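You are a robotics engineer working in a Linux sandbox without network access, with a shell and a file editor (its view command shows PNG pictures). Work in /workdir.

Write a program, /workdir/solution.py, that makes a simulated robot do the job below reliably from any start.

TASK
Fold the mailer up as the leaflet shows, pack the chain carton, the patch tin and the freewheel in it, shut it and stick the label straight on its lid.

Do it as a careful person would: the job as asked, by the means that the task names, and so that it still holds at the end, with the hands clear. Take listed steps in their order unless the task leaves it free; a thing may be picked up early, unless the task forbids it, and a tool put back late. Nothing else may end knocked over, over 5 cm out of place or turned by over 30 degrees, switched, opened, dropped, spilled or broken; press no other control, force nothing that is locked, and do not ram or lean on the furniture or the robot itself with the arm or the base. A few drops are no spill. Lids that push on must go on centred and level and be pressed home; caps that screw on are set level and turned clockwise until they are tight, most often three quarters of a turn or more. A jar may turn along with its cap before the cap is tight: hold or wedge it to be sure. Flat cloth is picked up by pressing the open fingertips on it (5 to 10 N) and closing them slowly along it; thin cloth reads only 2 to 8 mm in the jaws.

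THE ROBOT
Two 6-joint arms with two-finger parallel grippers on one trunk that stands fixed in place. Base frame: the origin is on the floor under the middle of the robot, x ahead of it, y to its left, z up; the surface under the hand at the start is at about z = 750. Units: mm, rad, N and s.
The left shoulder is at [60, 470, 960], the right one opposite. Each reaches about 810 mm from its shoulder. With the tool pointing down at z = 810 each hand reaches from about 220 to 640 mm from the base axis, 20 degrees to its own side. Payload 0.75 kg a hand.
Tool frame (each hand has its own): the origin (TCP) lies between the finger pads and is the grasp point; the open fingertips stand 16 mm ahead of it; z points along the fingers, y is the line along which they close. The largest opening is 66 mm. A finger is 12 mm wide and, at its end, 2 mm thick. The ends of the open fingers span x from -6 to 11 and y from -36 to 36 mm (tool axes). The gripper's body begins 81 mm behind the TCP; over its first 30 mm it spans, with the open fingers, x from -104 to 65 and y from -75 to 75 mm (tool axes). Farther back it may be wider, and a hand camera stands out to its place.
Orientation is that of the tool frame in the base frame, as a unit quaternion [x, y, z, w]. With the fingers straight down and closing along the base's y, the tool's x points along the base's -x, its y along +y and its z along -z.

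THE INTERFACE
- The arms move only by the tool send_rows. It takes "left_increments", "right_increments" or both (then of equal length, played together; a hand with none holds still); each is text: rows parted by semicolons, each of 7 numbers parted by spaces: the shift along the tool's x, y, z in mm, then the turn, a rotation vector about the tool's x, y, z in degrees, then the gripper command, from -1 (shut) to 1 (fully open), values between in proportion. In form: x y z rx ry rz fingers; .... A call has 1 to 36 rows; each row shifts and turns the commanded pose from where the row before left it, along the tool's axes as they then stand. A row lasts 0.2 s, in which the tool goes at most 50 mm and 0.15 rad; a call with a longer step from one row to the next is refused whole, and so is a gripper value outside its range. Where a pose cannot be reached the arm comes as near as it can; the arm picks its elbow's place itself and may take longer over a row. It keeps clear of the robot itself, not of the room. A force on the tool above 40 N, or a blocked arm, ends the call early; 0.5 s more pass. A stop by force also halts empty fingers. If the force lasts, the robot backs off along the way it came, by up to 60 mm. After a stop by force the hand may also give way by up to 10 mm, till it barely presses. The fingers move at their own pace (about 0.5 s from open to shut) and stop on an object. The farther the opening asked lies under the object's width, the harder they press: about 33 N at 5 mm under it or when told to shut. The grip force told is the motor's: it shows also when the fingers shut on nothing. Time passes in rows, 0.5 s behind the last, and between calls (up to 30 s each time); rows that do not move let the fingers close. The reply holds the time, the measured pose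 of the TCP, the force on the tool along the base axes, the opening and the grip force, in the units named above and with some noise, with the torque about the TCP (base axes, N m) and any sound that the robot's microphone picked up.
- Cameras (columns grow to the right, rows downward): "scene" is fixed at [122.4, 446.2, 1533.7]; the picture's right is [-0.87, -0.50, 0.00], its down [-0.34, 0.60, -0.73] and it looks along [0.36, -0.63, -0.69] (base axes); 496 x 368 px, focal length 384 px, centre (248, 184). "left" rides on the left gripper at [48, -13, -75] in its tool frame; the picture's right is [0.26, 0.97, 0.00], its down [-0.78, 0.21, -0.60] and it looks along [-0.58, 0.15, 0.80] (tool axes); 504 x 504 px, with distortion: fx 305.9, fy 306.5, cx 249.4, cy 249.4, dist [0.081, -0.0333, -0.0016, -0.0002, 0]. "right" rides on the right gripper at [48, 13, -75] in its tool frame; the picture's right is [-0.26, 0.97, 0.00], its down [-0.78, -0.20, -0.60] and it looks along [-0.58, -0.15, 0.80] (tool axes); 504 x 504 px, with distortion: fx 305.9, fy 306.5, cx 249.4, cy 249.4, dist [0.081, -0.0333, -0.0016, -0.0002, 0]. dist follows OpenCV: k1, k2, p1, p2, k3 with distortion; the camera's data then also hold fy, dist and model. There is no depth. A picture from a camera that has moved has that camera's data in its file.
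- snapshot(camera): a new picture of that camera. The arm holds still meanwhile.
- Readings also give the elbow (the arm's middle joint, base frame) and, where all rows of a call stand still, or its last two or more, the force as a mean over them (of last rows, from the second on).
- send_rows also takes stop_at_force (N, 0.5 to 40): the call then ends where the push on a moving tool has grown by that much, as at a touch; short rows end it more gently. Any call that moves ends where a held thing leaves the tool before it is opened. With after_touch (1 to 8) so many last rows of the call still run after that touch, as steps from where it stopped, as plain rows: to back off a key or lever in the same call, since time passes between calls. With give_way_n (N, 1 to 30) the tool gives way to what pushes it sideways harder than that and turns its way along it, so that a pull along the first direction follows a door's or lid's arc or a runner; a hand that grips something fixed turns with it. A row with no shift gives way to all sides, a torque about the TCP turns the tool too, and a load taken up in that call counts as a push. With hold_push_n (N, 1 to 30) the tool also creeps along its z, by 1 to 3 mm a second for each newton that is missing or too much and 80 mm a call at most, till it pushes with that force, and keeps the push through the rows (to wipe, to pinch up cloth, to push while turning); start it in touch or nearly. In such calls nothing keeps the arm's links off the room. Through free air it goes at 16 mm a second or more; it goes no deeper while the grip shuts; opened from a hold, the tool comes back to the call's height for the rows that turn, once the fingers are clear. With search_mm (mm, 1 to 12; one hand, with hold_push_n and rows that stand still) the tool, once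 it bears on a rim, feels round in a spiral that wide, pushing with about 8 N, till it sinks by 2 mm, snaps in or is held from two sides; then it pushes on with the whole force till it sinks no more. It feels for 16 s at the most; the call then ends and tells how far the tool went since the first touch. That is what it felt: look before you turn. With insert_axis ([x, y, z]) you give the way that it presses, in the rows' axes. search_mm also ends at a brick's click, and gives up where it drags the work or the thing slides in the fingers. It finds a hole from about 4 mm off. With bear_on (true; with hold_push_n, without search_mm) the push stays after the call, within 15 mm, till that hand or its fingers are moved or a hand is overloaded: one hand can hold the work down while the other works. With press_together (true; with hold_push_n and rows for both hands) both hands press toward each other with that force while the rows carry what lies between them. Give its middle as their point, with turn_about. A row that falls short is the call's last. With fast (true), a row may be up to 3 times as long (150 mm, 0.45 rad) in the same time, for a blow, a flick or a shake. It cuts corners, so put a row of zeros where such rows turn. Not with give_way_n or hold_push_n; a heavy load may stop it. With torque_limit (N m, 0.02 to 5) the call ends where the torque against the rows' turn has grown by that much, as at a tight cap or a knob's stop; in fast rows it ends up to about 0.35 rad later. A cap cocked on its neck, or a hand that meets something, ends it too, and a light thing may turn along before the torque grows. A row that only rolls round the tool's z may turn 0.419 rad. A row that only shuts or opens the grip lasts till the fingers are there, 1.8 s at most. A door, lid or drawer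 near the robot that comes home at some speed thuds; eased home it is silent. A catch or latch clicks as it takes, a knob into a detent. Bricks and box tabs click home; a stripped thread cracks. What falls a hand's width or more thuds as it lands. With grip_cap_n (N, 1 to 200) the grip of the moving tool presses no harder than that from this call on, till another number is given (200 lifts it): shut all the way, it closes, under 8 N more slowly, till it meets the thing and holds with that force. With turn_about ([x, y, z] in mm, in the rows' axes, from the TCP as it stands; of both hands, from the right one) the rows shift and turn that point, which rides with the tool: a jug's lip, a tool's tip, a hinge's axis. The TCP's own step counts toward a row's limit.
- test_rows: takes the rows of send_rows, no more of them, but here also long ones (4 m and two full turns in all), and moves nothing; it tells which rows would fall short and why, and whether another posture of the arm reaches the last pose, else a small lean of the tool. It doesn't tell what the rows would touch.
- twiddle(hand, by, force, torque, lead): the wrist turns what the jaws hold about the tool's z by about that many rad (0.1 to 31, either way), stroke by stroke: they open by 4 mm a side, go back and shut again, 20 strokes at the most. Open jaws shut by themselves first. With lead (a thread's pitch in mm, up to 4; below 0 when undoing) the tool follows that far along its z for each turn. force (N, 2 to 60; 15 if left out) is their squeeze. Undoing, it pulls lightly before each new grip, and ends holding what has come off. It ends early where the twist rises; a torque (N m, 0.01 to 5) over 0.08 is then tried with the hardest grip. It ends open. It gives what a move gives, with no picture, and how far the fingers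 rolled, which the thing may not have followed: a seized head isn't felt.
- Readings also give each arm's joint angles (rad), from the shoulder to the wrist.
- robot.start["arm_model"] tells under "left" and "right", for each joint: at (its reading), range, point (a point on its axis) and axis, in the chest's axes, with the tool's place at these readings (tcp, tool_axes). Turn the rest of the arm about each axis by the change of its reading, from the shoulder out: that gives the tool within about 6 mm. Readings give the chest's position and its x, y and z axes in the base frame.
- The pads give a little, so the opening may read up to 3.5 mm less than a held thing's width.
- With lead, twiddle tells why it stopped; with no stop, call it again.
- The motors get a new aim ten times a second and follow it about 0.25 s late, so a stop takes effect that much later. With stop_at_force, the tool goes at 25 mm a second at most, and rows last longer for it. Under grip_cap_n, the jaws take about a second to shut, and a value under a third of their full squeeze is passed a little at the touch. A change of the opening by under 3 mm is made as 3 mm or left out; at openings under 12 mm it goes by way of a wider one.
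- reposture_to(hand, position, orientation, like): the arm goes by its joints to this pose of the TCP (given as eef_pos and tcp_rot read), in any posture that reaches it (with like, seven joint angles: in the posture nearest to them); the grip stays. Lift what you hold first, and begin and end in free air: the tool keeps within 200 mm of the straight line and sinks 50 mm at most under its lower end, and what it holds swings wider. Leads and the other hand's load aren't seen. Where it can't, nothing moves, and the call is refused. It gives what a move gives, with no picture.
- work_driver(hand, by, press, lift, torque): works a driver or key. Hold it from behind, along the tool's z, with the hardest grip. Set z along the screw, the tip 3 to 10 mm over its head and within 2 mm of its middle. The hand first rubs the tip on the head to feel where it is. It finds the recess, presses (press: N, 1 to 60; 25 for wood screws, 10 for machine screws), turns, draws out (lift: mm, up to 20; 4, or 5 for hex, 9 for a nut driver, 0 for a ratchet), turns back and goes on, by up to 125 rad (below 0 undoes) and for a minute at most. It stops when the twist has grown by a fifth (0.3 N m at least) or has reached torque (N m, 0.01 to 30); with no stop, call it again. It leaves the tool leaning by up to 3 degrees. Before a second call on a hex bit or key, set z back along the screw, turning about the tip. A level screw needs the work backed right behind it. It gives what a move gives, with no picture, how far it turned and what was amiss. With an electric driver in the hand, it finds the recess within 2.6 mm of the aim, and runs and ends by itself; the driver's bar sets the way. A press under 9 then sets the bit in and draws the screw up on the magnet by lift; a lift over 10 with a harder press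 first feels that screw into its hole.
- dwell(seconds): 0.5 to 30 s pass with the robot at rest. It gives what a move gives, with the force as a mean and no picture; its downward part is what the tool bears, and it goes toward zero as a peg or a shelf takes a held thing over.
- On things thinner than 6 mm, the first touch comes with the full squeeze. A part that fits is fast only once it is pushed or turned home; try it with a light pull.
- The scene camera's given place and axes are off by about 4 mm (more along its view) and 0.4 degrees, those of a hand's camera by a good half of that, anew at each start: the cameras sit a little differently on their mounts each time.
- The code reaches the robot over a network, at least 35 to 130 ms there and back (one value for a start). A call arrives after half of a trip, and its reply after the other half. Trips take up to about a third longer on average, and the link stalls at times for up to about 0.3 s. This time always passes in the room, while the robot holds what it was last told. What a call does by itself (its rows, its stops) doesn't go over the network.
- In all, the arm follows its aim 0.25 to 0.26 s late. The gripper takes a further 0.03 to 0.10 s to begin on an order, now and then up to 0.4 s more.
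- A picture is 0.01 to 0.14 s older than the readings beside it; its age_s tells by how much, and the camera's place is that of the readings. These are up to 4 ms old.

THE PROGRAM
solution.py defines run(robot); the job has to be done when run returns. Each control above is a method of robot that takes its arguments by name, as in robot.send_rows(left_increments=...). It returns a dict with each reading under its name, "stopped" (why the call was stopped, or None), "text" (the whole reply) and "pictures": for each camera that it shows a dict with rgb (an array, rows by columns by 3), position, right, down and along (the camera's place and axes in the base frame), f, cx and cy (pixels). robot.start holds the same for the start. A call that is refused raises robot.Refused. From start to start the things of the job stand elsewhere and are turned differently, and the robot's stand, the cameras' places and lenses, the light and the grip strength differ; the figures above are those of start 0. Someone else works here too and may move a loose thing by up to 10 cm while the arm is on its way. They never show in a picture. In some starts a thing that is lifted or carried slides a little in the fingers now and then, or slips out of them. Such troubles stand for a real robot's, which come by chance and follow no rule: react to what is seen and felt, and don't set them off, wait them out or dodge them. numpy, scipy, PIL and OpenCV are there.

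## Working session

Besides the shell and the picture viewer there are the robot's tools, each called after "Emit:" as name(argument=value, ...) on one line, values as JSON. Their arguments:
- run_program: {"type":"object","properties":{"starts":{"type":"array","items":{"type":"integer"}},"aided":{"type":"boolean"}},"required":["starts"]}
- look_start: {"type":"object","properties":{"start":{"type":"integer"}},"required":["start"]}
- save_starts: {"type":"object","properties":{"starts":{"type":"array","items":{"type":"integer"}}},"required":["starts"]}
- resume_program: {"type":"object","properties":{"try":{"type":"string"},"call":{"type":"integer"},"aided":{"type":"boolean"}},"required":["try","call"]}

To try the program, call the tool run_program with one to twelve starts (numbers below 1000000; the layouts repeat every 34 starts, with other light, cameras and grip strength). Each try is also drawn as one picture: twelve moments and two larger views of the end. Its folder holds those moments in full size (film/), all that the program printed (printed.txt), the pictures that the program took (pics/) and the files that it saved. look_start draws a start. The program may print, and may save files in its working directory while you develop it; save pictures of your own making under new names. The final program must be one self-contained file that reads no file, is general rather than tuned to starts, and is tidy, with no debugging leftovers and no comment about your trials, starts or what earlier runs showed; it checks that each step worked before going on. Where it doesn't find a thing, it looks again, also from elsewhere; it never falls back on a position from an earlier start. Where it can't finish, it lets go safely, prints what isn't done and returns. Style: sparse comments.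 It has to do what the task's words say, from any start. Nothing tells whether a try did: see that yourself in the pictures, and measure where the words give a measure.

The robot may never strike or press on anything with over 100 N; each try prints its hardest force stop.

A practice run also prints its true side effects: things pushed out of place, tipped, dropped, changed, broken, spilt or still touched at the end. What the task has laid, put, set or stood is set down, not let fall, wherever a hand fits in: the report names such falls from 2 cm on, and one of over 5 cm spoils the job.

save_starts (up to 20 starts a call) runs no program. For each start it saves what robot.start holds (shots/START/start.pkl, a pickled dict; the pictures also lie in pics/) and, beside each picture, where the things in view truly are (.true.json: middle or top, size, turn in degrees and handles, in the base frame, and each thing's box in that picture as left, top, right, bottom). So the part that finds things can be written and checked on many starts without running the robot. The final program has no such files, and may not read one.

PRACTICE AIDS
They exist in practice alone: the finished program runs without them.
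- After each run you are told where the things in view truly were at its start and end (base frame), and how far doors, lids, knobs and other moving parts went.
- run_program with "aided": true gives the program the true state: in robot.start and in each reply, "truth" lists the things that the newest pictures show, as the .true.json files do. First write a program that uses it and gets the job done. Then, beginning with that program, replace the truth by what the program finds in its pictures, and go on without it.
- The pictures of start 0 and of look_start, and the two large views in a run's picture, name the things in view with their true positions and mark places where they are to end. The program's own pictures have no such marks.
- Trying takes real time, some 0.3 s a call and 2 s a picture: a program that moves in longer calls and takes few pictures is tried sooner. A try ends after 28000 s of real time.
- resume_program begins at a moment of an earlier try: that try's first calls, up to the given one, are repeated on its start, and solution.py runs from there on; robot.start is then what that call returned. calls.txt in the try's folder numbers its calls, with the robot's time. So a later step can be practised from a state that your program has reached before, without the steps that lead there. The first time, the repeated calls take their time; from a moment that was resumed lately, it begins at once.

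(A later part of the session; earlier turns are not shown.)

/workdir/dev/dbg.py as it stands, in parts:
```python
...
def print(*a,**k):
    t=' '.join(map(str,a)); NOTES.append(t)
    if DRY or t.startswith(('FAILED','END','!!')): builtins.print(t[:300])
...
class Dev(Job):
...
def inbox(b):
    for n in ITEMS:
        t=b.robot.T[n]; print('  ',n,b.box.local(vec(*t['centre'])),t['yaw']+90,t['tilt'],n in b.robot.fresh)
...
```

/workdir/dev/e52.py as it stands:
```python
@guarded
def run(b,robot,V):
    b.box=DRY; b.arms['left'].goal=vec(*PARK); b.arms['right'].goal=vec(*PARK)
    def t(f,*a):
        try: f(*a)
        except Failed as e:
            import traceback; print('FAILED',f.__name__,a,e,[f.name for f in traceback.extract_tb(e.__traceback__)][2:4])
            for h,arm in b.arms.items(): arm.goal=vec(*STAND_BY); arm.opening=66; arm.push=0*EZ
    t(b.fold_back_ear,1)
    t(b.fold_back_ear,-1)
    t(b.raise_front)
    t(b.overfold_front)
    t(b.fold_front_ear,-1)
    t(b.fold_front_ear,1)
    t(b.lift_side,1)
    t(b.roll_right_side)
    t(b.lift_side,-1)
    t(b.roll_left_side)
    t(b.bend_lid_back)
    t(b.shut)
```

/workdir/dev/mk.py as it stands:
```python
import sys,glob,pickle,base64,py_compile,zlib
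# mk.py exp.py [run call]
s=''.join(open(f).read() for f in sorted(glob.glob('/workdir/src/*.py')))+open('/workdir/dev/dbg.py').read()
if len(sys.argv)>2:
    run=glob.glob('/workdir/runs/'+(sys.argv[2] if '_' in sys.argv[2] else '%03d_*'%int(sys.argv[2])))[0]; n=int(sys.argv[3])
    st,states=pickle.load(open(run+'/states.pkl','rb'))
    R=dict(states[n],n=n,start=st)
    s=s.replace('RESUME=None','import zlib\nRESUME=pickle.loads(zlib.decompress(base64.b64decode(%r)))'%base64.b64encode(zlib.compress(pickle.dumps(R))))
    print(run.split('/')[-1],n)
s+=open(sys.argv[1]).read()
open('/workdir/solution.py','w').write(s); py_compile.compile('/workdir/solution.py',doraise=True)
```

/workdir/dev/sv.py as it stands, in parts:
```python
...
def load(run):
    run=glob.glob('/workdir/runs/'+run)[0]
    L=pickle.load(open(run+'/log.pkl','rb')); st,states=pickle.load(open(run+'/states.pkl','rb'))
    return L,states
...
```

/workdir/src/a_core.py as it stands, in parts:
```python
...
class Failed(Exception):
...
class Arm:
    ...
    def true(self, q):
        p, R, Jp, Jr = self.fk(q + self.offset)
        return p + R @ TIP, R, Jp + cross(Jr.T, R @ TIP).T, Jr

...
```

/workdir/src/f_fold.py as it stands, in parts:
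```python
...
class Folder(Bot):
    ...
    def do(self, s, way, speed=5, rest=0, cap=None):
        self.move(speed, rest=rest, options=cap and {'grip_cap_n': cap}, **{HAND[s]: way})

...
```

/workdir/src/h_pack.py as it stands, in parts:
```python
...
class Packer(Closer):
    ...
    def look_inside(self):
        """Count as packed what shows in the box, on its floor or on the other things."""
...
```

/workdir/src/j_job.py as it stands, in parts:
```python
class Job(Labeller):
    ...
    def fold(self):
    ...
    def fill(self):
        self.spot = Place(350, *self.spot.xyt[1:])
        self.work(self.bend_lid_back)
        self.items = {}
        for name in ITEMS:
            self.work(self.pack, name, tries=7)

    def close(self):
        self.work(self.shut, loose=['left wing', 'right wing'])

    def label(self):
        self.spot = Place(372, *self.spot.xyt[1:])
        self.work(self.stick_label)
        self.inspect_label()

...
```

```bash
cd /workdir && cat > dev/e54.py <<'E'
QUIET=()
@guarded
def run(b,robot,V):
    done=set(); mode=int(robot.T['mailer']['centre'][0]+robot.T['mailer']['centre'][1])%3
    def once(k):
        if k in done: return False
        done.add(k); return True
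    old=Dev.click_tabs
    def click_tabs(s,x):
        if mode==(x>0) and once(('c',x)): raise Failed('injected')
        old(s,x)
    Dev.click_tabs=click_tabs
    put=Dev.put
    def put2(s,name,p,rise,highest=99):
        if mode==2 and highest<99 and name=='freewheel' and once('drop'):
            s.do(-1,[(None,None,40),(None,),(None,),(None,None,0),(None,),(None,)],rest=2)
        put(s,name,p,rise,highest)
    Dev.put=put2
    b.fold()
    b.fill()
    b.look_inside(); inbox(b)
    b.close()
    b.label()
E
python dev/mk.py dev/e52.py; python dev/dry.py 19 330 -25 -90 | cut -c1-200; python - <<'E'
import json,glob
for s in range(34):
    t=json.load(open(glob.glob('/workdir/shots/%d/pics/*scene.true.json'%s)[0])); TR=t if isinstance(t,list) else [v for v in t.values() if isinstance(v,list)][0]
    m=[x for x in TR if x['name']=='mailer'][0]['centre']; print(s,int(m[0]+m[1])%3,end='; ')
E
python dev/mk.py dev/e54.py
```

```text
DRY t(b.fold_back_ear,1) | self.reach(s, (p + 12 * EZ, self.t -> l:cam|r:rail 9 l:f+|r:rail 11
DRY t(b.fold_back_ear,-1) | self.reach(s, (p + 12 * EZ, self.t -> l:rail|r:cam 11
DRY t(b.raise_front) | self.do(-1, [(*self.on_ear(-1, FRO -> l:f-|slab 5
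DRY t(b.overfold_front) | self.reach(-1, pose(start, 16), 10 -> l:f+|front -1
DRY t(b.roll_right_side) | self.reach(s, (p + 12 * EZ, self.t -> r:d405|slab -1
DRY t(b.roll_right_side) | self.do(s, [(p,), (None, None, Non -> r:rail|right inner 4
DRY t(b.roll_right_side) | self.do(-1, [(*self.about_back(gri -> r:rail|right inner 4 l:rail|r:rail 11
DRY t(b.roll_right_side) | self.do(1, [(None, None, None, 0 * -> l:cam|left wing 4 r:rail|right inner 4 l:cam|lid 5
DRY t(b.roll_right_side) | self.check('back', 72, 1, also=['r -> l:cam|left wing 4 l:cam|lid 5
DRY t(b.roll_right_side) | self.reach(s, (self.at(s, 90, -30, -> l:cam|left wing 2 l:cam|lid 3
DRY t(b.roll_right_side) | self.do(-1, [(p - 50 * R[:, 2],),  -> l:cam|left wing 6 l:cam|lid 6
DRY t(b.shut) | self.do(s, [(*self.side_grip(s, 'l -> l:rail|left wing -1
0 2; 1 2; 2 0; 3 2; 4 2; 5 1; 6 0; 7 0; 8 1; 9 2; 10 0; 11 0; 12 0; 13 1; 14 0; 15 0; 16 2; 17 0; 18 1; 19 1; 20 1; 21 2; 22 2; 23 1; 24 1; 25 1; 26 1; 27 1; 28 0; 29 2; 30 1; 31 0; 32 0; 33 1; 
```

Emit:
run_program(starts=[5,8,20,17,12,28,3,9,16,22], aided=true)

```text
start 5: the program ran to its end; ended at 892 s after 309 calls; force stops 1, the hardest at 40 N; side effects: none; picture: runs/103_start5/film.png
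truly, at the start (base frame, mm): mailer middle [263.0, -184.0, 751.0], turned -101.0 degrees; chain carton middle [583.0, 157.0, 759.0], turned -55.0 degrees; mailer inside top [267.0, -185.0, 753.0], turned -101.0 degrees; patch tin middle [458.0, 130.0, 758.0], turned -125.0 degrees; freewheel middle [241.0, 92.0, 758.0], turned 60.0 degrees; label middle [386.0, -462.0, 825.0], turned -100.0 degrees; mailer right lid wing middle [414.0, -321.0, 751.0], turned to 0.0 degrees (shut 90.0, open 0.0); label feeder middle [426.0, -469.0, 787.0], turned -100.0 degrees; mailer right back ear middle [326.0, -314.0, 751.0], turned to 0.0 degrees (shut 90.0, open 0.0); mailer lid middle [434.0, -217.0, 751.0], turned to -0.0 degrees (shut 90.0, open 0.0); mailer back wall middle [349.0, -201.0, 751.0], turned to -0.0 degrees (shut 90.0, open 0.0); mailer right outer wall middle [239.0, -307.0, 751.0], turned to -0.0 degrees (shut 90.0, open 0.0); mailer right wall top middle [232.0, -341.0, 751.0], turned to 0.0 degrees (shut 90.0, open 0.0); mailer left inner wall middle [300.0, 6.0, 751.0], turned to 0.0 degrees (shut 90.0, open 0.0); mailer right inner wall middle [226.0, -375.0, 751.0], turned to 0.0 degrees (shut 90.0, open 0.0); mailer tuck flap middle [515.0, -233.0, 751.0], turned to -0.0 degrees (shut 90.0, open 0.0)
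truly, at the end (base frame, mm): mailer middle [338.0, -23.0, 790.0], turned -75.0 degrees; chain carton middle [583.0, 157.0, 759.0], turned -55.0 degrees; patch tin middle [419.0, 263.0, 758.0], turned -180.0 degrees; freewheel middle [514.0, 244.0, 758.0], turned 95.0 degrees; label middle [386.0, -462.0, 825.0], turned -100.0 degrees; mailer right wall top middle [406.0, -142.0, 827.0], turned to 64.2 degrees (shut 90.0, open 0.0); mailer right inner wall middle [420.0, -120.0, 849.0], turned to 9.3 degrees (shut 90.0, open 0.0); mailer right front ear middle [358.0, -110.0, 837.0], turned to 91.4 degrees (shut 90.0, open 0.0); mailer left inner wall middle [289.0, 165.0, 791.0], turned to 0.0 degrees (shut 90.0, open 0.0); mailer right outer wall middle [383.0, -129.0, 808.0], turned to 49.4 degrees (shut 90.0, open 0.0); mailer left wall top middle [298.0, 132.0, 791.0], turned to -0.0 degrees (shut 90.0, open 0.0); mailer left outer wall middle [307.0, 98.0, 791.0], turned to 0.1 degrees (shut 90.0, open 0.0); mailer left front ear middle [312.0, 64.0, 838.0], turned to 87.9 degrees (shut 90.0, open 0.0); mailer left back ear middle [384.0, 83.0, 777.0], turned to 88.2 degrees (shut 90.0, open 0.0); mailer right back ear middle [430.0, -92.0, 777.0], turned to 88.7 degrees (shut 90.0, open 0.0); mailer front wall middle [317.0, -29.0, 854.0], turned to 84.1 degrees (shut 90.0, open 0.0)
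truly, parts that move: mailer right lid wing turns from 90 (shut) to 0 (open) degrees: 0 at the start, -5.5 to 0.6 on the way, -1.1 at the end; mailer right back ear turns from 90 (shut) to 0 (open) degrees: 0 at the start, -0.1 to 172 on the way, 88.7 at the end; mailer lid turns from 90 (shut) to 0 (open) degrees: -0 at the start, -0.4 to 0.1 on the way, -0.4 at the end; mailer back wall turns from 90 (shut) to 0 (open) degrees: -0 at the start, -0 to 92.5 on the way, 92.4 at the end; mailer right outer wall turns from 90 (shut) to 0 (open) degrees: -0 at the start, -0.1 to 91 on the way, 49.4 at the end; mailer right wall top turns from 90 (shut) to 0 (open) degrees: 0 at the start, -0.1 to 110.7 on the way, 64.2 at the end; mailer left inner wall turns from 90 (shut) to 0 (open) degrees: 0 at the start, 0 to 0.1 on the way, 0 at the end; mailer right inner wall turns from 90 (shut) to 0 (open) degrees: 0 at the start, -6.7 to 99.6 on the way, 9.3 at the end
!! 245 roll_right_side (): injected
!! 270 roll_right_side (): the back has sprung back
!! 298 roll_right_side (): stopped in row 15 (right hand): the force on the tool passed its limit at 40 N (the readings are from after the stop); the commanded pose is now the measured one
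!! 309 roll_right_side (): the mailer is not to be seen
FAILED 309 the mailer is not to be seen ['fold', 'work', 'look_again']
END 309 876.3 [338 -23 790 y-75 t43] FW84 LBE88 LFE88 RBE89 RFE91 RIW9 ROW49 RWT64

start 8: the program ran to its end; ended at 818 s after 279 calls; force stops 1, the hardest at 40 N; side effects: none; picture: runs/103_start8/film.png
truly, at the start (base frame, mm): mailer middle [315.0, -92.0, 751.0], turned -117.0 degrees; chain carton middle [488.0, 200.0, 759.0], turned 58.0 degrees; mailer inside top [318.0, -94.0, 753.0], turned -117.0 degrees; patch tin middle [517.0, 66.0, 758.0], turned -30.0 degrees; freewheel middle [320.0, 163.0, 758.0], turned -63.0 degrees; label middle [340.0, -441.0, 825.0], turned -107.0 degrees; mailer right back ear middle [341.0, -234.0, 751.0], turned to 0.0 degrees (shut 90.0, open 0.0); mailer right lid wing middle [424.0, -265.0, 751.0], turned to 0.0 degrees (shut 90.0, open 0.0); mailer back wall middle [393.0, -132.0, 751.0], turned to -0.0 degrees (shut 90.0, open 0.0); mailer left front ear middle [289.0, 49.0, 751.0], turned to -0.0 degrees (shut 90.0, open 0.0); mailer right outer wall middle [259.0, -204.0, 751.0], turned to -0.0 degrees (shut 90.0, open 0.0); mailer lid middle [471.0, -170.0, 751.0], turned to -0.0 degrees (shut 90.0, open 0.0); mailer right wall top middle [243.0, -235.0, 751.0], turned to 0.0 degrees (shut 90.0, open 0.0); mailer right inner wall middle [228.0, -266.0, 751.0], turned to 0.0 degrees (shut 90.0, open 0.0); mailer left outer wall middle [371.0, 20.0, 751.0], turned to -0.0 degrees (shut 90.0, open 0.0); mailer left wall top middle [386.0, 51.0, 751.0], turned to 0.0 degrees (shut 90.0, open 0.0)
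truly, at the end (base frame, mm): mailer middle [366.0, -26.0, 786.0], turned -85.0 degrees; chain carton middle [488.0, 200.0, 759.0], turned 58.0 degrees; mailer inside top [370.0, -26.0, 785.0], turned -85.0 degrees; patch tin middle [506.0, 305.0, 758.0], turned 0.0 degrees; freewheel middle [598.0, 285.0, 758.0], turned -120.0 degrees; label middle [340.0, -441.0, 825.0], turned -107.0 degrees; mailer right wall top middle [408.0, -158.0, 827.0], turned to 23.8 degrees (shut 90.0, open 0.0); mailer right inner wall middle [420.0, -134.0, 845.0], turned to 67.1 degrees (shut 90.0, open 0.0); mailer left inner wall middle [350.0, 167.0, 787.0], turned to 0.0 degrees (shut 90.0, open 0.0); mailer right front ear middle [366.0, -117.0, 832.0], turned to 89.5 degrees (shut 90.0, open 0.0); mailer right outer wall middle [390.0, -138.0, 805.0], turned to 49.7 degrees (shut 90.0, open 0.0); mailer left wall top middle [353.0, 133.0, 787.0], turned to 0.0 degrees (shut 90.0, open 0.0); mailer left outer wall middle [355.0, 99.0, 786.0], turned to 0.3 degrees (shut 90.0, open 0.0); mailer left front ear middle [351.0, 62.0, 832.0], turned to 91.1 degrees (shut 90.0, open 0.0); mailer right back ear middle [448.0, -111.0, 777.0], turned to 86.9 degrees (shut 90.0, open 0.0); label feeder middle [379.0, -453.0, 787.0], turned -107.0 degrees
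truly, parts that move: mailer right back ear turns from 90 (shut) to 0 (open) degrees: 0 at the start, -0.1 to 172 on the way, 86.9 at the end; mailer right lid wing turns from 90 (shut) to 0 (open) degrees: 0 at the start, 0 to 0.5 on the way, 0.4 at the end; mailer back wall turns from 90 (shut) to 0 (open) degrees: -0 at the start, -0 to 84.5 on the way, 80.6 at the end; mailer left front ear turns from 90 (shut) to 0 (open) degrees: -0 at the start, -43.4 to 154.9 on the way, 91.1 at the end; mailer right outer wall turns from 90 (shut) to 0 (open) degrees: -0 at the start, -0.1 to 91 on the way, 49.7 at the end; mailer lid turns from 90 (shut) to 0 (open) degrees: -0 at the start, -0.2 to 0.1 on the way, -0.2 at the end; mailer right wall top turns from 90 (shut) to 0 (open) degrees: 0 at the start, -0.1 to 50.2 on the way, 23.8 at the end; mailer right inner wall turns from 90 (shut) to 0 (open) degrees: 0 at the start, -0.2 to 122.4 on the way, 67.1 at the end
!! 246 roll_right_side (): injected
!! 257 roll_right_side (): the mailer is not to be seen
!! 268 roll_right_side (): the mailer is not to be seen
!! 279 roll_right_side (): the mailer is not to be seen
FAILED 279 the mailer is not to be seen ['fold', 'work', 'look_again']
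END 279 801.3 [366 -26 786 y-85 t37] LFE91 RBE87 RFE90 RIW67 ROW50 RWT24

start 20: the program ran to its end; ended at 821 s after 295 calls; force stops 0; side effects: none; picture: runs/103_start20/film.png
truly, at the start (base frame, mm): mailer middle [297.0, -173.0, 751.0], turned -96.0 degrees; chain carton middle [317.0, 125.0, 759.0], turned 59.0 degrees; mailer inside top [300.0, -174.0, 753.0], turned -96.0 degrees; patch tin middle [428.0, 145.0, 758.0], turned 95.0 degrees; freewheel middle [351.0, 249.0, 758.0], turned -139.0 degrees; label middle [453.0, -517.0, 825.0], turned -126.0 degrees; mailer left inner wall middle [318.0, 20.0, 751.0], turned to 0.0 degrees (shut 90.0, open 0.0); mailer left wall top middle [314.0, -15.0, 751.0], turned to 0.0 degrees (shut 90.0, open 0.0); mailer left outer wall middle [310.0, -49.0, 751.0], turned to -0.0 degrees (shut 90.0, open 0.0); mailer left back ear middle [395.0, -69.0, 751.0], turned to 0.0 degrees (shut 90.0, open 0.0); mailer right lid wing middle [459.0, -298.0, 751.0], turned to 0.0 degrees (shut 90.0, open 0.0); mailer right back ear middle [370.0, -297.0, 751.0], turned to 0.0 degrees (shut 90.0, open 0.0); mailer left front ear middle [223.0, -49.0, 751.0], turned to -0.0 degrees (shut 90.0, open 0.0); mailer left lid wing middle [482.0, -88.0, 751.0], turned to 0.0 degrees (shut 90.0, open 0.0); mailer lid middle [470.0, -193.0, 751.0], turned to -0.0 degrees (shut 90.0, open 0.0); mailer right outer wall middle [283.0, -298.0, 751.0], turned to -0.0 degrees (shut 90.0, open 0.0)
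truly, at the end (base frame, mm): mailer middle [352.0, -38.0, 789.0], turned -83.0 degrees; chain carton middle [489.0, 287.0, 759.0], turned -1.0 degrees; patch tin middle [381.0, 296.0, 758.0], turned 180.0 degrees; freewheel middle [603.0, 278.0, 758.0], turned -136.0 degrees; label middle [453.0, -517.0, 825.0], turned -126.0 degrees; mailer right wall top middle [403.0, -164.0, 828.0], turned to 57.3 degrees (shut 90.0, open 0.0); mailer right front ear middle [359.0, -128.0, 837.0], turned to 88.4 degrees (shut 90.0, open 0.0); mailer right inner wall middle [410.0, -134.0, 840.0], turned to 46.9 degrees (shut 90.0, open 0.0); mailer right outer wall middle [383.0, -148.0, 807.0], turned to 50.8 degrees (shut 90.0, open 0.0); mailer left inner wall middle [328.0, 155.0, 790.0], turned to -0.0 degrees (shut 90.0, open 0.0); mailer left wall top middle [332.0, 121.0, 790.0], turned to -0.1 degrees (shut 90.0, open 0.0); mailer right back ear middle [436.0, -118.0, 777.0], turned to 88.8 degrees (shut 90.0, open 0.0); mailer left outer wall middle [336.0, 86.0, 790.0], turned to 0.3 degrees (shut 90.0, open 0.0); mailer left front ear middle [336.0, 52.0, 837.0], turned to 87.6 degrees (shut 90.0, open 0.0); mailer front wall middle [328.0, -41.0, 852.0], turned to 83.4 degrees (shut 90.0, open 0.0); mailer left back ear middle [412.0, 62.0, 777.0], turned to 87.5 degrees (shut 90.0, open 0.0)
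truly, parts that move: mailer left inner wall turns from 90 (shut) to 0 (open) degrees: 0 at the start, 0 to 0.1 on the way, -0 at the end; mailer left wall top turns from 90 (shut) to 0 (open) degrees: 0 at the start, -0.1 to 0 on the way, -0.1 at the end; mailer left outer wall turns from 90 (shut) to 0 (open) degrees: -0 at the start, -0 to 0.5 on the way, 0.3 at the end; mailer left back ear turns from 90 (shut) to 0 (open) degrees: 0 at the start, 0 to 172 on the way, 87.5 at the end; mailer right lid wing turns from 90 (shut) to 0 (open) degrees: 0 at the start, -4.2 to 0.7 on the way, 0 at the end; mailer right back ear turns from 90 (shut) to 0 (open) degrees: 0 at the start, -0.1 to 172 on the way, 88.8 at the end; mailer left front ear turns from 90 (shut) to 0 (open) degrees: -0 at the start, -54 to 150.9 on the way, 87.6 at the end; mailer left lid wing turns from 90 (shut) to 0 (open) degrees: 0 at the start, 0 to 0.4 on the way, 0.3 at the end
!! 262 roll_right_side (): injected
!! 273 roll_right_side (): the mailer is not to be seen
!! 284 roll_right_side (): the mailer is not to be seen
!! 295 roll_right_side (): the mailer is not to be seen
FAILED 295 the mailer is not to be seen ['fold', 'work', 'look_again']
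END 295 805.0 [352 -38 789 y-83 t42] FW83 LBE88 LFE88 RBE89 RFE88 RIW47 ROW51 RWT57

start 17: the program ran to its end; ended at 1359 s after 527 calls; force stops 0; side effects: none; picture: runs/103_start17/film.png
truly, at the start (base frame, mm): mailer middle [291.0, -48.0, 751.0], turned -115.0 degrees; chain carton middle [549.0, 97.0, 759.0], turned 9.0 degrees; mailer inside top [295.0, -49.0, 753.0], turned -115.0 degrees; patch tin middle [357.0, 296.0, 758.0], turned -8.0 degrees; freewheel middle [243.0, 158.0, 758.0], turned -178.0 degrees; label middle [442.0, -330.0, 825.0], turned -123.0 degrees; mailer right back ear middle [321.0, -188.0, 751.0], turned to 0.0 degrees (shut 90.0, open 0.0); mailer back wall middle [371.0, -85.0, 751.0], turned to -0.0 degrees (shut 90.0, open 0.0); mailer left inner wall middle [373.0, 128.0, 751.0], turned to 0.0 degrees (shut 90.0, open 0.0); mailer right outer wall middle [239.0, -161.0, 751.0], turned to -0.0 degrees (shut 90.0, open 0.0); mailer right lid wing middle [405.0, -217.0, 751.0], turned to 0.0 degrees (shut 90.0, open 0.0); mailer left wall top middle [359.0, 97.0, 751.0], turned to 0.0 degrees (shut 90.0, open 0.0); mailer lid middle [449.0, -121.0, 751.0], turned to -0.0 degrees (shut 90.0, open 0.0); mailer right wall top middle [224.0, -193.0, 751.0], turned to 0.0 degrees (shut 90.0, open 0.0); mailer left outer wall middle [344.0, 66.0, 751.0], turned to -0.0 degrees (shut 90.0, open 0.0); mailer right inner wall middle [209.0, -224.0, 751.0], turned to 0.0 degrees (shut 90.0, open 0.0)
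truly, at the end (base frame, mm): label middle [379.0, -56.0, 814.0], turned -88.0 degrees; mailer right wall top middle [379.0, -130.0, 815.0], turned to 86.2 degrees (shut 90.0, open 0.0); mailer right outer wall middle [379.0, -134.0, 783.0], turned to 89.6 degrees (shut 90.0, open 0.0); mailer right lid wing middle [380.0, -122.0, 789.0], turned to 89.0 degrees (shut 90.0, open 0.0); mailer right inner wall middle [379.0, -127.0, 784.0], turned to 93.2 degrees (shut 90.0, open 0.0); label feeder middle [476.0, -352.0, 787.0], turned -124.0 degrees; mailer left wall top middle [373.0, 50.0, 815.0], turned to 81.4 degrees (shut 90.0, open 0.0); mailer lid middle [377.0, -40.0, 812.0], turned to 91.5 degrees (shut 90.0, open 0.0); mailer left outer wall middle [373.0, 53.0, 783.0], turned to 89.6 degrees (shut 90.0, open 0.0); mailer left inner wall middle [373.0, 46.0, 785.0], turned to 97.9 degrees (shut 90.0, open 0.0); mailer front wall middle [319.0, -42.0, 783.0], turned to 89.4 degrees (shut 90.0, open 0.0); mailer tuck flap middle [322.0, -42.0, 782.0], turned to 88.1 degrees (shut 90.0, open 0.0); mailer back wall middle [432.0, -38.0, 783.0], turned to 90.9 degrees (shut 90.0, open 0.0); mailer leaflet middle [709.0, -179.0, 883.0], turned -96.0 degrees
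truly, parts that move: mailer right back ear turns from 90 (shut) to 0 (open) degrees: 0 at the start, -0.1 to 172 on the way, 89.6 at the end; mailer back wall turns from 90 (shut) to 0 (open) degrees: -0 at the start, -0.1 to 91.2 on the way, 90.9 at the end; mailer left inner wall turns from 90 (shut) to 0 (open) degrees: 0 at the start, 0 to 98.6 on the way, 97.9 at the end; mailer right outer wall turns from 90 (shut) to 0 (open) degrees: -0 at the start, -0.1 to 91 on the way, 89.6 at the end; mailer right lid wing turns from 90 (shut) to 0 (open) degrees: 0 at the start, 0 to 105.5 on the way, 89 at the end; mailer left wall top turns from 90 (shut) to 0 (open) degrees: 0 at the start, -0.1 to 98.3 on the way, 81.4 at the end; mailer lid turns from 90 (shut) to 0 (open) degrees: -0 at the start, -31.8 to 91.5 on the way, 91.5 at the end; mailer right wall top turns from 90 (shut) to 0 (open) degrees: 0 at the start, -0.4 to 98.1 on the way, 86.2 at the end
!! 280 roll_left_side (): injected
!! 354 pack ('freewheel',): the freewheel is no longer where it was
END 527 1359.0 [376 -39 751 y-88 t0] BW91 FW89 LIW98 LOW90 LWT81 L92 RIW93 RLW89 ROW90 RWT86 TF88

start 12: the program ran to its end; ended at 1178 s after 413 calls; force stops 1, the hardest at 40 N; side effects: spares box right side is still touched; spares box right inner is still touched; spares box left side is still touched; spares box left inner is still touched; picture: runs/103_start12/film.png
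truly, at the start (base frame, mm): mailer middle [306.0, -210.0, 751.0], turned -58.0 degrees; chain carton middle [537.0, 195.0, 759.0], turned -149.0 degrees; mailer inside top [310.0, -207.0, 753.0], turned -58.0 degrees; patch tin middle [308.0, 220.0, 758.0], turned -173.0 degrees; freewheel middle [250.0, 81.0, 758.0], turned -179.0 degrees; label middle [311.0, -612.0, 825.0], turned -70.0 degrees; mailer left lid wing middle [399.0, -28.0, 751.0], turned to 0.0 degrees (shut 90.0, open 0.0); mailer left back ear middle [319.0, -66.0, 751.0], turned to 0.0 degrees (shut 90.0, open 0.0); mailer right back ear middle [440.0, -262.0, 751.0], turned to 0.0 degrees (shut 90.0, open 0.0); mailer right outer wall middle [372.0, -316.0, 751.0], turned to -0.0 degrees (shut 90.0, open 0.0); mailer right wall top middle [390.0, -345.0, 751.0], turned to 0.0 degrees (shut 90.0, open 0.0); mailer right inner wall middle [408.0, -375.0, 751.0], turned to 0.0 degrees (shut 90.0, open 0.0); mailer left wall top middle [222.0, -74.0, 751.0], turned to 0.0 degrees (shut 90.0, open 0.0); mailer left outer wall middle [240.0, -103.0, 751.0], turned to -0.0 degrees (shut 90.0, open 0.0); mailer left inner wall middle [204.0, -45.0, 751.0], turned to 0.0 degrees (shut 90.0, open 0.0); mailer lid middle [455.0, -118.0, 751.0], turned to -0.0 degrees (shut 90.0, open 0.0)
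truly, at the end (base frame, mm): mailer middle [330.0, -27.0, 751.0], turned -91.0 degrees; chain carton middle [537.0, 195.0, 759.0], turned -149.0 degrees; mailer inside top [334.0, -27.0, 753.0], turned -91.0 degrees; patch tin middle [478.0, 260.0, 758.0], turned 180.0 degrees; freewheel middle [383.0, 242.0, 758.0], turned -166.0 degrees; label middle [311.0, -612.0, 825.0], turned -70.0 degrees; mailer right front ear middle [296.0, -117.0, 782.0], turned to 89.6 degrees (shut 90.0, open 0.0); mailer left outer wall middle [331.0, 72.0, 783.0], turned to 79.4 degrees (shut 90.0, open 0.0); mailer left front ear middle [299.0, 63.0, 782.0], turned to 91.2 degrees (shut 90.0, open 0.0); mailer right wall top middle [328.0, -117.0, 815.0], turned to 87.3 degrees (shut 90.0, open 0.0); mailer left wall top middle [331.0, 74.0, 814.0], turned to 85.1 degrees (shut 90.0, open 0.0); mailer right inner wall middle [328.0, -114.0, 784.0], turned to 93.2 degrees (shut 90.0, open 0.0); mailer right outer wall middle [328.0, -120.0, 783.0], turned to 90.0 degrees (shut 90.0, open 0.0); mailer left inner wall middle [331.0, 50.0, 838.0], turned to -30.8 degrees (shut 90.0, open 0.0); mailer right back ear middle [361.0, -118.0, 783.0], turned to 89.6 degrees (shut 90.0, open 0.0); mailer front wall middle [273.0, -26.0, 783.0], turned to 88.9 degrees (shut 90.0, open 0.0)
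truly, parts that move: mailer left lid wing turns from 90 (shut) to 0 (open) degrees: 0 at the start, 0 to 0.4 on the way, 0.3 at the end; mailer left back ear turns from 90 (shut) to 0 (open) degrees: 0 at the start, -0.1 to 172 on the way, 101.7 at the end; mailer right back ear turns from 90 (shut) to 0 (open) degrees: 0 at the start, -0.1 to 172 on the way, 89.6 at the end; mailer right outer wall turns from 90 (shut) to 0 (open) degrees: -0 at the start, -0 to 91 on the way, 90 at the end; mailer right wall top turns from 90 (shut) to 0 (open) degrees: 0 at the start, 0 to 93.8 on the way, 87.3 at the end; mailer right inner wall turns from 90 (shut) to 0 (open) degrees: 0 at the start, 0 to 110.2 on the way, 93.2 at the end; mailer left wall top turns from 90 (shut) to 0 (open) degrees: 0 at the start, -0.1 to 124.5 on the way, 85.1 at the end; mailer left outer wall turns from 90 (shut) to 0 (open) degrees: -0 at the start, -0 to 90.4 on the way, 79.4 at the end
!! 322 roll_left_side (): injected
!! 340 roll_left_side (): stopped in row 10 (left hand): the force on the tool passed its limit at 40 N (the readings are from after the stop); the commanded pose is now the measured one
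!! 366 roll_left_side (): the mailer is not to be seen
!! 413 roll_left_side (): the card is not between the fingers
FAILED 413 the card is not between the fingers ['fold', 'work', 'roll_left_side']
END 413 1178.1 [330 -27 751 y-91 t0] LBE102 LFE91 LIW-31 LOW79 LWT85 RBE90 RFE90 RIW93 ROW90 RWT87

start 28: the program ran to its end; ended at 968 s after 342 calls; force stops 3, the hardest at 40 N; side effects: spares box right side is still touched; spares box right inner is still touched; picture: runs/103_start28/film.png
truly, at the start (base frame, mm): mailer middle [322.0, -151.0, 751.0], turned -88.0 degrees; chain carton middle [511.0, 102.0, 759.0], turned -170.0 degrees; mailer inside top [326.0, -151.0, 753.0], turned -88.0 degrees; patch tin middle [308.0, 213.0, 758.0], turned 15.0 degrees; freewheel middle [404.0, 311.0, 758.0], turned -5.0 degrees; label middle [433.0, -515.0, 825.0], turned -71.0 degrees; mailer back wall middle [410.0, -148.0, 751.0], turned to -0.0 degrees (shut 90.0, open 0.0); mailer right back ear middle [412.0, -263.0, 751.0], turned to 0.0 degrees (shut 90.0, open 0.0); mailer right outer wall middle [326.0, -276.0, 751.0], turned to -0.0 degrees (shut 90.0, open 0.0); mailer lid middle [496.0, -145.0, 751.0], turned to -0.0 degrees (shut 90.0, open 0.0); mailer right wall top middle [327.0, -310.0, 751.0], turned to 0.0 degrees (shut 90.0, open 0.0); mailer front wall middle [234.0, -153.0, 751.0], turned to 0.0 degrees (shut 90.0, open 0.0); mailer right lid wing middle [500.0, -250.0, 751.0], turned to 0.0 degrees (shut 90.0, open 0.0); mailer left back ear middle [405.0, -33.0, 751.0], turned to 0.0 degrees (shut 90.0, open 0.0); mailer right front ear middle [239.0, -268.0, 751.0], turned to -0.0 degrees (shut 90.0, open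 0.0); mailer left outer wall middle [318.0, -26.0, 751.0], turned to -0.0 degrees (shut 90.0, open 0.0)
truly, at the end (base frame, mm): mailer middle [348.0, -41.0, 752.0], turned -89.0 degrees; chain carton middle [510.0, 265.0, 759.0], turned -90.0 degrees; mailer inside top [352.0, -41.0, 753.0], turned -89.0 degrees; patch tin middle [594.0, 299.0, 758.0], turned 0.0 degrees; freewheel middle [404.0, 311.0, 758.0], turned -5.0 degrees; label middle [433.0, -515.0, 825.0], turned -71.0 degrees; mailer right front ear middle [318.0, -132.0, 782.0], turned to 89.5 degrees (shut 90.0, open 0.0); mailer left inner wall middle [343.0, 150.0, 766.0], turned to 23.1 degrees (shut 90.0, open 0.0); mailer right wall top middle [350.0, -131.0, 814.0], turned to 91.9 degrees (shut 90.0, open 0.0); mailer right inner wall middle [350.0, -128.0, 783.0], turned to 88.5 degrees (shut 90.0, open 0.0); mailer right outer wall middle [350.0, -134.0, 783.0], turned to 89.6 degrees (shut 90.0, open 0.0); mailer left wall top middle [344.0, 119.0, 753.0], turned to 1.1 degrees (shut 90.0, open 0.0); mailer right back ear middle [382.0, -130.0, 782.0], turned to 89.5 degrees (shut 90.0, open 0.0); mailer left outer wall middle [345.0, 84.0, 752.0], turned to 0.2 degrees (shut 90.0, open 0.0); mailer front wall middle [291.0, -42.0, 783.0], turned to 88.6 degrees (shut 90.0, open 0.0); mailer right lid wing middle [410.0, -145.0, 870.0], turned to -1.1 degrees (shut 90.0, open 0.0)
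truly, parts that move: mailer back wall turns from 90 (shut) to 0 (open) degrees: -0 at the start, -0.1 to 89.4 on the way, 89.1 at the end; mailer right back ear turns from 90 (shut) to 0 (open) degrees: 0 at the start, -0.1 to 172 on the way, 89.5 at the end; mailer right outer wall turns from 90 (shut) to 0 (open) degrees: -0 at the start, -0 to 91 on the way, 89.6 at the end; mailer lid turns from 90 (shut) to 0 (open) degrees: -0 at the start, -1.3 to -0 on the way, -1 at the end; mailer right wall top turns from 90 (shut) to 0 (open) degrees: 0 at the start, 0 to 98.2 on the way, 91.9 at the end; mailer front wall turns from 90 (shut) to 0 (open) degrees: 0 at the start, 0 to 151.7 on the way, 88.6 at the end; mailer right lid wing turns from 90 (shut) to 0 (open) degrees: 0 at the start, -5.4 to 0.6 on the way, -1.1 at the end; mailer left back ear turns from 90 (shut) to 0 (open) degrees: 0 at the start, 0 to 172 on the way, 86.7 at the end
!! 265 lift_side (-1,): stopped in row 4 (left hand): the force on the tool passed its limit at 40 N (the readings are from after the stop); the commanded pose is now the measured one
!! 283 lift_side (-1,): stopped in row 3 (left hand): the force on the tool passed its limit at 40 N (the readings are from after the stop); the commanded pose is now the measured one
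!! 317 lift_side (-1,): the left outer has sprung back
!! 342 lift_side (-1,): stopped in row 4 (left hand): the force on the tool passed its limit at 40 N (the readings are from after the stop); the commanded pose is now the measured one
FAILED 342 stopped in row 4 (left hand): the force on the tool passed its limit at 40 N (the readings are from after the stop); the commanded pose is now the measured one ['fold', 'work', 'lift_side']
END 342 967.6 [348 -41 752 y-89 t0] FW89 LIW23 RBE90 RFE90 RIW88 ROW90 RWT92

start 3: the program ran to its end; ended at 1379 s after 513 calls; force stops 0; side effects: spares freewheel was dropped, not set down; freewheel was let fall 8 cm into its place; picture: runs/103_start3/film.png
truly, at the start (base frame, mm): mailer middle [313.0, -152.0, 751.0], turned -100.0 degrees; chain carton middle [395.0, 330.0, 759.0], turned 9.0 degrees; mailer inside top [317.0, -153.0, 753.0], turned -100.0 degrees; patch tin middle [409.0, 183.0, 758.0], turned 2.0 degrees; freewheel middle [481.0, 107.0, 758.0], turned -78.0 degrees; label middle [481.0, -437.0, 825.0], turned -127.0 degrees; mailer left inner wall middle [348.0, 39.0, 751.0], turned to 0.0 degrees (shut 90.0, open 0.0); mailer left wall top middle [342.0, 5.0, 751.0], turned to 0.0 degrees (shut 90.0, open 0.0); mailer left front ear middle [249.0, -24.0, 751.0], turned to -0.0 degrees (shut 90.0, open 0.0); mailer front wall middle [227.0, -136.0, 751.0], turned to 0.0 degrees (shut 90.0, open 0.0); mailer left outer wall middle [336.0, -29.0, 751.0], turned to -0.0 degrees (shut 90.0, open 0.0); mailer back wall middle [400.0, -168.0, 751.0], turned to -0.0 degrees (shut 90.0, open 0.0); mailer right outer wall middle [291.0, -275.0, 751.0], turned to -0.0 degrees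 (shut 90.0, open 0.0); mailer right front ear middle [207.0, -250.0, 751.0], turned to -0.0 degrees (shut 90.0, open 0.0); mailer right back ear middle [378.0, -281.0, 751.0], turned to 0.0 degrees (shut 90.0, open 0.0); mailer left back ear middle [419.0, -55.0, 751.0], turned to 0.0 degrees (shut 90.0, open 0.0)
truly, at the end (base frame, mm): mailer middle [367.0, -46.0, 751.0], turned -88.0 degrees; label middle [370.0, -69.0, 814.0], turned -87.0 degrees; mailer right wall top middle [370.0, -136.0, 815.0], turned to 86.8 degrees (shut 90.0, open 0.0); mailer right outer wall middle [371.0, -139.0, 783.0], turned to 89.6 degrees (shut 90.0, open 0.0); mailer right lid wing middle [371.0, -128.0, 789.0], turned to 89.0 degrees (shut 90.0, open 0.0); mailer right inner wall middle [370.0, -132.0, 784.0], turned to 92.6 degrees (shut 90.0, open 0.0); mailer left wall top middle [363.0, 44.0, 815.0], turned to 87.8 degrees (shut 90.0, open 0.0); mailer lid middle [368.0, -46.0, 812.0], turned to 91.5 degrees (shut 90.0, open 0.0); mailer left outer wall middle [363.0, 48.0, 783.0], turned to 89.6 degrees (shut 90.0, open 0.0); mailer front wall middle [310.0, -48.0, 783.0], turned to 89.4 degrees (shut 90.0, open 0.0); mailer tuck flap middle [313.0, -48.0, 782.0], turned to 88.1 degrees (shut 90.0, open 0.0); mailer left inner wall middle [364.0, 41.0, 784.0], turned to 91.5 degrees (shut 90.0, open 0.0); mailer left lid wing middle [365.0, 33.0, 789.0], turned to 98.1 degrees (shut 90.0, open 0.0); mailer back wall middle [423.0, -44.0, 783.0], turned to 90.9 degrees (shut 90.0, open 0.0); label feeder middle [514.0, -462.0, 787.0], turned -127.0 degrees
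truly, parts that move: mailer left inner wall turns from 90 (shut) to 0 (open) degrees: 0 at the start, -3.4 to 110.5 on the way, 91.5 at the end; mailer left wall top turns from 90 (shut) to 0 (open) degrees: 0 at the start, -0.1 to 98.1 on the way, 87.8 at the end; mailer left front ear turns from 90 (shut) to 0 (open) degrees: -0 at the start, -47.8 to 152.7 on the way, 89.5 at the end; mailer front wall turns from 90 (shut) to 0 (open) degrees: 0 at the start, 0 to 151.5 on the way, 89.4 at the end; mailer left outer wall turns from 90 (shut) to 0 (open) degrees: -0 at the start, -0 to 91 on the way, 89.6 at the end; mailer back wall turns from 90 (shut) to 0 (open) degrees: -0 at the start, -0 to 91.2 on the way, 90.9 at the end; mailer right outer wall turns from 90 (shut) to 0 (open) degrees: -0 at the start, -0 to 90.9 on the way, 89.6 at the end; mailer right front ear turns from 90 (shut) to 0 (open) degrees: -0 at the start, -46.4 to 154.1 on the way, 89.5 at the end
!! 338 pack ('freewheel',): the freewheel is no longer where it was
!! 367 pack ('freewheel',): the freewheel has slipped out
END 513 1379.0 [367 -46 751 y-88 t0] BW91 FW89 LIW92 LLW98 LOW90 LWT88 L92 RIW93 RLW89 ROW90 RWT87 TF88

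start 9: the program ran to its end; ended at 1430 s after 519 calls; force stops 0; side effects: spares freewheel was dropped, not set down; freewheel was let fall 6 cm into its place; picture: runs/103_start9/film.png
truly, at the start (base frame, mm): mailer middle [317.0, -195.0, 751.0], turned -67.0 degrees; chain carton middle [437.0, 179.0, 759.0], turned 87.0 degrees; mailer inside top [320.0, -193.0, 753.0], turned -67.0 degrees; patch tin middle [600.0, 212.0, 758.0], turned 48.0 degrees; freewheel middle [271.0, 243.0, 758.0], turned 180.0 degrees; label middle [492.0, -417.0, 825.0], turned -124.0 degrees; mailer left inner wall middle [242.0, -16.0, 751.0], turned to 0.0 degrees (shut 90.0, open 0.0); mailer left back ear middle [352.0, -55.0, 751.0], turned to 0.0 degrees (shut 90.0, open 0.0); mailer left lid wing middle [437.0, -30.0, 751.0], turned to 0.0 degrees (shut 90.0, open 0.0); mailer left wall top middle [255.0, -47.0, 751.0], turned to 0.0 degrees (shut 90.0, open 0.0); mailer left outer wall middle [268.0, -79.0, 751.0], turned to -0.0 degrees (shut 90.0, open 0.0); mailer left front ear middle [192.0, -122.0, 751.0], turned to -0.0 degrees (shut 90.0, open 0.0); mailer front wall middle [236.0, -229.0, 751.0], turned to 0.0 degrees (shut 90.0, open 0.0); mailer back wall middle [398.0, -160.0, 751.0], turned to -0.0 degrees (shut 90.0, open 0.0); mailer lid middle [478.0, -127.0, 751.0], turned to -0.0 degrees (shut 90.0, open 0.0); mailer tuck flap middle [554.0, -95.0, 751.0], turned to -0.0 degrees (shut 90.0, open 0.0)
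truly, at the end (base frame, mm): label middle [376.0, -62.0, 814.0], turned -88.0 degrees; mailer right wall top middle [376.0, -133.0, 815.0], turned to 85.6 degrees (shut 90.0, open 0.0); mailer right outer wall middle [376.0, -136.0, 783.0], turned to 89.6 degrees (shut 90.0, open 0.0); mailer right lid wing middle [377.0, -125.0, 789.0], turned to 89.0 degrees (shut 90.0, open 0.0); mailer right inner wall middle [376.0, -129.0, 784.0], turned to 93.8 degrees (shut 90.0, open 0.0); mailer left wall top middle [370.0, 48.0, 815.0], turned to 83.1 degrees (shut 90.0, open 0.0); mailer lid middle [374.0, -43.0, 812.0], turned to 91.5 degrees (shut 90.0, open 0.0); mailer left outer wall middle [370.0, 51.0, 783.0], turned to 89.6 degrees (shut 90.0, open 0.0); mailer front wall middle [316.0, -44.0, 783.0], turned to 89.4 degrees (shut 90.0, open 0.0); mailer tuck flap middle [319.0, -44.0, 782.0], turned to 88.1 degrees (shut 90.0, open 0.0); mailer left inner wall middle [370.0, 44.0, 784.0], turned to 96.2 degrees (shut 90.0, open 0.0); mailer back wall middle [429.0, -41.0, 783.0], turned to 90.9 degrees (shut 90.0, open 0.0); label feeder middle [526.0, -439.0, 787.0], turned -125.0 degrees
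truly, parts that move: mailer left inner wall turns from 90 (shut) to 0 (open) degrees: 0 at the start, 0 to 107.9 on the way, 96.2 at the end; mailer left back ear turns from 90 (shut) to 0 (open) degrees: 0 at the start, -0.1 to 172 on the way, 89.5 at the end; mailer left lid wing turns from 90 (shut) to 0 (open) degrees: 0 at the start, -0.3 to 162.6 on the way, 97 at the end; mailer left wall top turns from 90 (shut) to 0 (open) degrees: 0 at the start, -0.1 to 98.5 on the way, 83.1 at the end; mailer left outer wall turns from 90 (shut) to 0 (open) degrees: -0 at the start, -0 to 90.4 on the way, 89.6 at the end; mailer left front ear turns from 90 (shut) to 0 (open) degrees: -0 at the start, -51.3 to 152.2 on the way, 89.5 at the end; mailer front wall turns from 90 (shut) to 0 (open) degrees: 0 at the start, 0 to 152.5 on the way, 89.4 at the end; mailer back wall turns from 90 (shut) to 0 (open) degrees: -0 at the start, -0 to 92.4 on the way, 90.9 at the end
!! 371 pack ('freewheel',): the freewheel has slipped out
END 519 1429.4 [373 -42 751 y-88 t0] BW91 FW89 LIW96 LOW90 LWT83 L92 RIW94 RLW89 ROW90 RWT86 TF88

start 16: the program ran to its end; ended at 1349 s after 485 calls; force stops 0; side effects: spares freewheel was dropped, not set down; freewheel was let fall 6 cm into its place; picture: runs/103_start16/film.png
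truly, at the start (base frame, mm): mailer middle [342.0, -100.0, 751.0], turned -97.0 degrees; chain carton middle [569.0, 207.0, 759.0], turned 75.0 degrees; mailer inside top [345.0, -101.0, 753.0], turned -97.0 degrees; patch tin middle [524.0, 91.0, 758.0], turned -10.0 degrees; freewheel middle [446.0, 192.0, 758.0], turned -119.0 degrees; label middle [512.0, -478.0, 825.0], turned -55.0 degrees; mailer left inner wall middle [366.0, 92.0, 751.0], turned to 0.0 degrees (shut 90.0, open 0.0); mailer left wall top middle [362.0, 58.0, 751.0], turned to 0.0 degrees (shut 90.0, open 0.0); mailer left outer wall middle [358.0, 23.0, 751.0], turned to -0.0 degrees (shut 90.0, open 0.0); mailer left front ear middle [270.0, 25.0, 751.0], turned to -0.0 degrees (shut 90.0, open 0.0); mailer left back ear middle [442.0, 2.0, 751.0], turned to 0.0 degrees (shut 90.0, open 0.0); mailer right outer wall middle [325.0, -224.0, 751.0], turned to -0.0 degrees (shut 90.0, open 0.0); mailer right front ear middle [241.0, -203.0, 751.0], turned to -0.0 degrees (shut 90.0, open 0.0); mailer front wall middle [255.0, -89.0, 751.0], turned to -0.0 degrees (shut 90.0, open 0.0); mailer right wall top middle [321.0, -259.0, 751.0], turned to 0.0 degrees (shut 90.0, open 0.0); mailer right back ear middle [413.0, -226.0, 751.0], turned to 0.0 degrees (shut 90.0, open 0.0)
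truly, at the end (base frame, mm): label middle [377.0, -58.0, 814.0], turned -87.0 degrees; mailer right wall top middle [374.0, -131.0, 815.0], turned to 83.7 degrees (shut 90.0, open 0.0); mailer right outer wall middle [374.0, -135.0, 783.0], turned to 89.6 degrees (shut 90.0, open 0.0); mailer right lid wing middle [375.0, -124.0, 789.0], turned to 89.0 degrees (shut 90.0, open 0.0); mailer right inner wall middle [374.0, -128.0, 784.0], turned to 95.6 degrees (shut 90.0, open 0.0); mailer left wall top middle [371.0, 49.0, 814.0], turned to 93.3 degrees (shut 90.0, open 0.0); mailer lid middle [373.0, -41.0, 812.0], turned to 91.5 degrees (shut 90.0, open 0.0); mailer left outer wall middle [371.0, 52.0, 783.0], turned to 89.6 degrees (shut 90.0, open 0.0); mailer left inner wall middle [371.0, 45.0, 783.0], turned to 86.0 degrees (shut 90.0, open 0.0); mailer left lid wing middle [372.0, 39.0, 789.0], turned to 94.8 degrees (shut 90.0, open 0.0); mailer front wall middle [316.0, -42.0, 783.0], turned to 89.4 degrees (shut 90.0, open 0.0); mailer tuck flap middle [319.0, -42.0, 782.0], turned to 88.1 degrees (shut 90.0, open 0.0); mailer back wall middle [428.0, -41.0, 783.0], turned to 90.9 degrees (shut 90.0, open 0.0); label feeder middle [545.0, -455.0, 787.0], turned -55.0 degrees
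truly, parts that move: mailer left inner wall turns from 90 (shut) to 0 (open) degrees: 0 at the start, 0 to 111 on the way, 86 at the end; mailer left wall top turns from 90 (shut) to 0 (open) degrees: 0 at the start, -0.1 to 98.9 on the way, 93.3 at the end; mailer left outer wall turns from 90 (shut) to 0 (open) degrees: -0 at the start, -0.1 to 90.4 on the way, 89.6 at the end; mailer left front ear turns from 90 (shut) to 0 (open) degrees: -0 at the start, -55.3 to 152 on the way, 89.5 at the end; mailer left back ear turns from 90 (shut) to 0 (open) degrees: 0 at the start, 0 to 172 on the way, 89.5 at the end; mailer right outer wall turns from 90 (shut) to 0 (open) degrees: -0 at the start, -0.1 to 91.1 on the way, 89.6 at the end; mailer right front ear turns from 90 (shut) to 0 (open) degrees: -0 at the start, -54.2 to 152.5 on the way, 89.5 at the end; mailer front wall turns from 90 (shut) to 0 (open) degrees: -0 at the start, -0.1 to 153.7 on the way, 89.4 at the end
!! 339 pack ('freewheel',): the freewheel has slipped out
END 485 1349.1 [359 -35 751 y-91 t0] BW91 FW89 LIW86 LLW95 LOW90 LWT93 L92 RIW96 RLW89 ROW90 RWT84 TF88

start 22: the program ran to its end; ended at 1053 s after 363 calls; force stops 1, the hardest at 40 N; side effects: spares box right side is still touched; spares box right inner is still touched; picture: runs/103_start22/film.png
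truly, at the start (base frame, mm): mailer middle [318.0, -109.0, 751.0], turned -92.0 degrees; chain carton middle [571.0, 212.0, 759.0], turned -81.0 degrees; mailer inside top [322.0, -109.0, 753.0], turned -92.0 degrees; patch tin middle [469.0, 78.0, 758.0], turned 85.0 degrees; freewheel middle [420.0, 176.0, 758.0], turned 64.0 degrees; label middle [428.0, -481.0, 825.0], turned -72.0 degrees; mailer left wall top middle [323.0, 50.0, 751.0], turned to 0.0 degrees (shut 90.0, open 0.0); mailer left inner wall middle [324.0, 85.0, 751.0], turned to 0.0 degrees (shut 90.0, open 0.0); mailer left outer wall middle [322.0, 16.0, 751.0], turned to -0.0 degrees (shut 90.0, open 0.0); mailer right back ear middle [401.0, -227.0, 751.0], turned to 0.0 degrees (shut 90.0, open 0.0); mailer right outer wall middle [314.0, -234.0, 751.0], turned to -0.0 degrees (shut 90.0, open 0.0); mailer left back ear middle [408.0, 3.0, 751.0], turned to 0.0 degrees (shut 90.0, open 0.0); mailer back wall middle [406.0, -112.0, 751.0], turned to -0.0 degrees (shut 90.0, open 0.0); mailer right wall top middle [313.0, -269.0, 751.0], turned to 0.0 degrees (shut 90.0, open 0.0); mailer left front ear middle [235.0, 8.0, 751.0], turned to -0.0 degrees (shut 90.0, open 0.0); mailer right lid wing middle [489.0, -220.0, 751.0], turned to 0.0 degrees (shut 90.0, open 0.0)
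truly, at the end (base frame, mm): mailer middle [350.0, -36.0, 751.0], turned -89.0 degrees; chain carton middle [571.0, 212.0, 759.0], turned -81.0 degrees; mailer inside top [354.0, -36.0, 753.0], turned -89.0 degrees; patch tin middle [378.0, 298.0, 758.0], turned 0.0 degrees; freewheel middle [479.0, 278.0, 758.0], turned 59.0 degrees; label middle [428.0, -481.0, 825.0], turned -72.0 degrees; mailer right front ear middle [319.0, -126.0, 782.0], turned to 89.6 degrees (shut 90.0, open 0.0); mailer right wall top middle [352.0, -126.0, 815.0], turned to 88.4 degrees (shut 90.0, open 0.0); mailer right inner wall middle [352.0, -123.0, 784.0], turned to 92.1 degrees (shut 90.0, open 0.0); mailer right outer wall middle [352.0, -129.0, 783.0], turned to 90.0 degrees (shut 90.0, open 0.0); mailer right back ear middle [384.0, -125.0, 783.0], turned to 89.6 degrees (shut 90.0, open 0.0); mailer front wall middle [293.0, -37.0, 783.0], turned to 88.3 degrees (shut 90.0, open 0.0); mailer right lid wing middle [414.0, -140.0, 870.0], turned to -1.0 degrees (shut 90.0, open 0.0); mailer back wall middle [408.0, -35.0, 783.0], turned to 87.9 degrees (shut 90.0, open 0.0); mailer lid middle [412.0, -35.0, 869.0], turned to -0.6 degrees (shut 90.0, open 0.0); mailer left front ear middle [316.0, 51.0, 782.0], turned to 96.0 degrees (shut 90.0, open 0.0)
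truly, parts that move: mailer left wall top turns from 90 (shut) to 0 (open) degrees: 0 at the start, -0.1 to 111.7 on the way, 111.7 at the end; mailer left inner wall turns from 90 (shut) to 0 (open) degrees: 0 at the start, 0 to 31.2 on the way, 14.1 at the end; mailer left outer wall turns from 90 (shut) to 0 (open) degrees: -0 at the start, -0 to 44.4 on the way, 29.6 at the end; mailer right back ear turns from 90 (shut) to 0 (open) degrees: 0 at the start, -0.1 to 172 on the way, 89.6 at the end; mailer right outer wall turns from 90 (shut) to 0 (open) degrees: -0 at the start, -0.1 to 91 on the way, 90 at the end; mailer left back ear turns from 90 (shut) to 0 (open) degrees: 0 at the start, 0 to 172 on the way, 102 at the end; mailer back wall turns from 90 (shut) to 0 (open) degrees: -0 at the start, -0.1 to 92.4 on the way, 87.9 at the end; mailer right wall top turns from 90 (shut) to 0 (open) degrees: 0 at the start, -0.5 to 98.2 on the way, 88.4 at the end
!! 265 lift_side (-1,): stopped in row 4 (left hand): the force on the tool passed its limit at 40 N (the readings are from after the stop); the commanded pose is now the measured one
!! 292 lift_side (-1,): the left outer has sprung back
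!! 326 lift_side (-1,): the left outer has sprung back
!! 363 lift_side (-1,): the left outer has sprung back
FAILED 363 the left outer has sprung back ['fold', 'work', 'lift_side']
END 363 1045.0 [350 -36 751 y-89 t0] BW88 FW88 LFE96 LIW14 RBE90 RIW92 ROW90 RWT88
```

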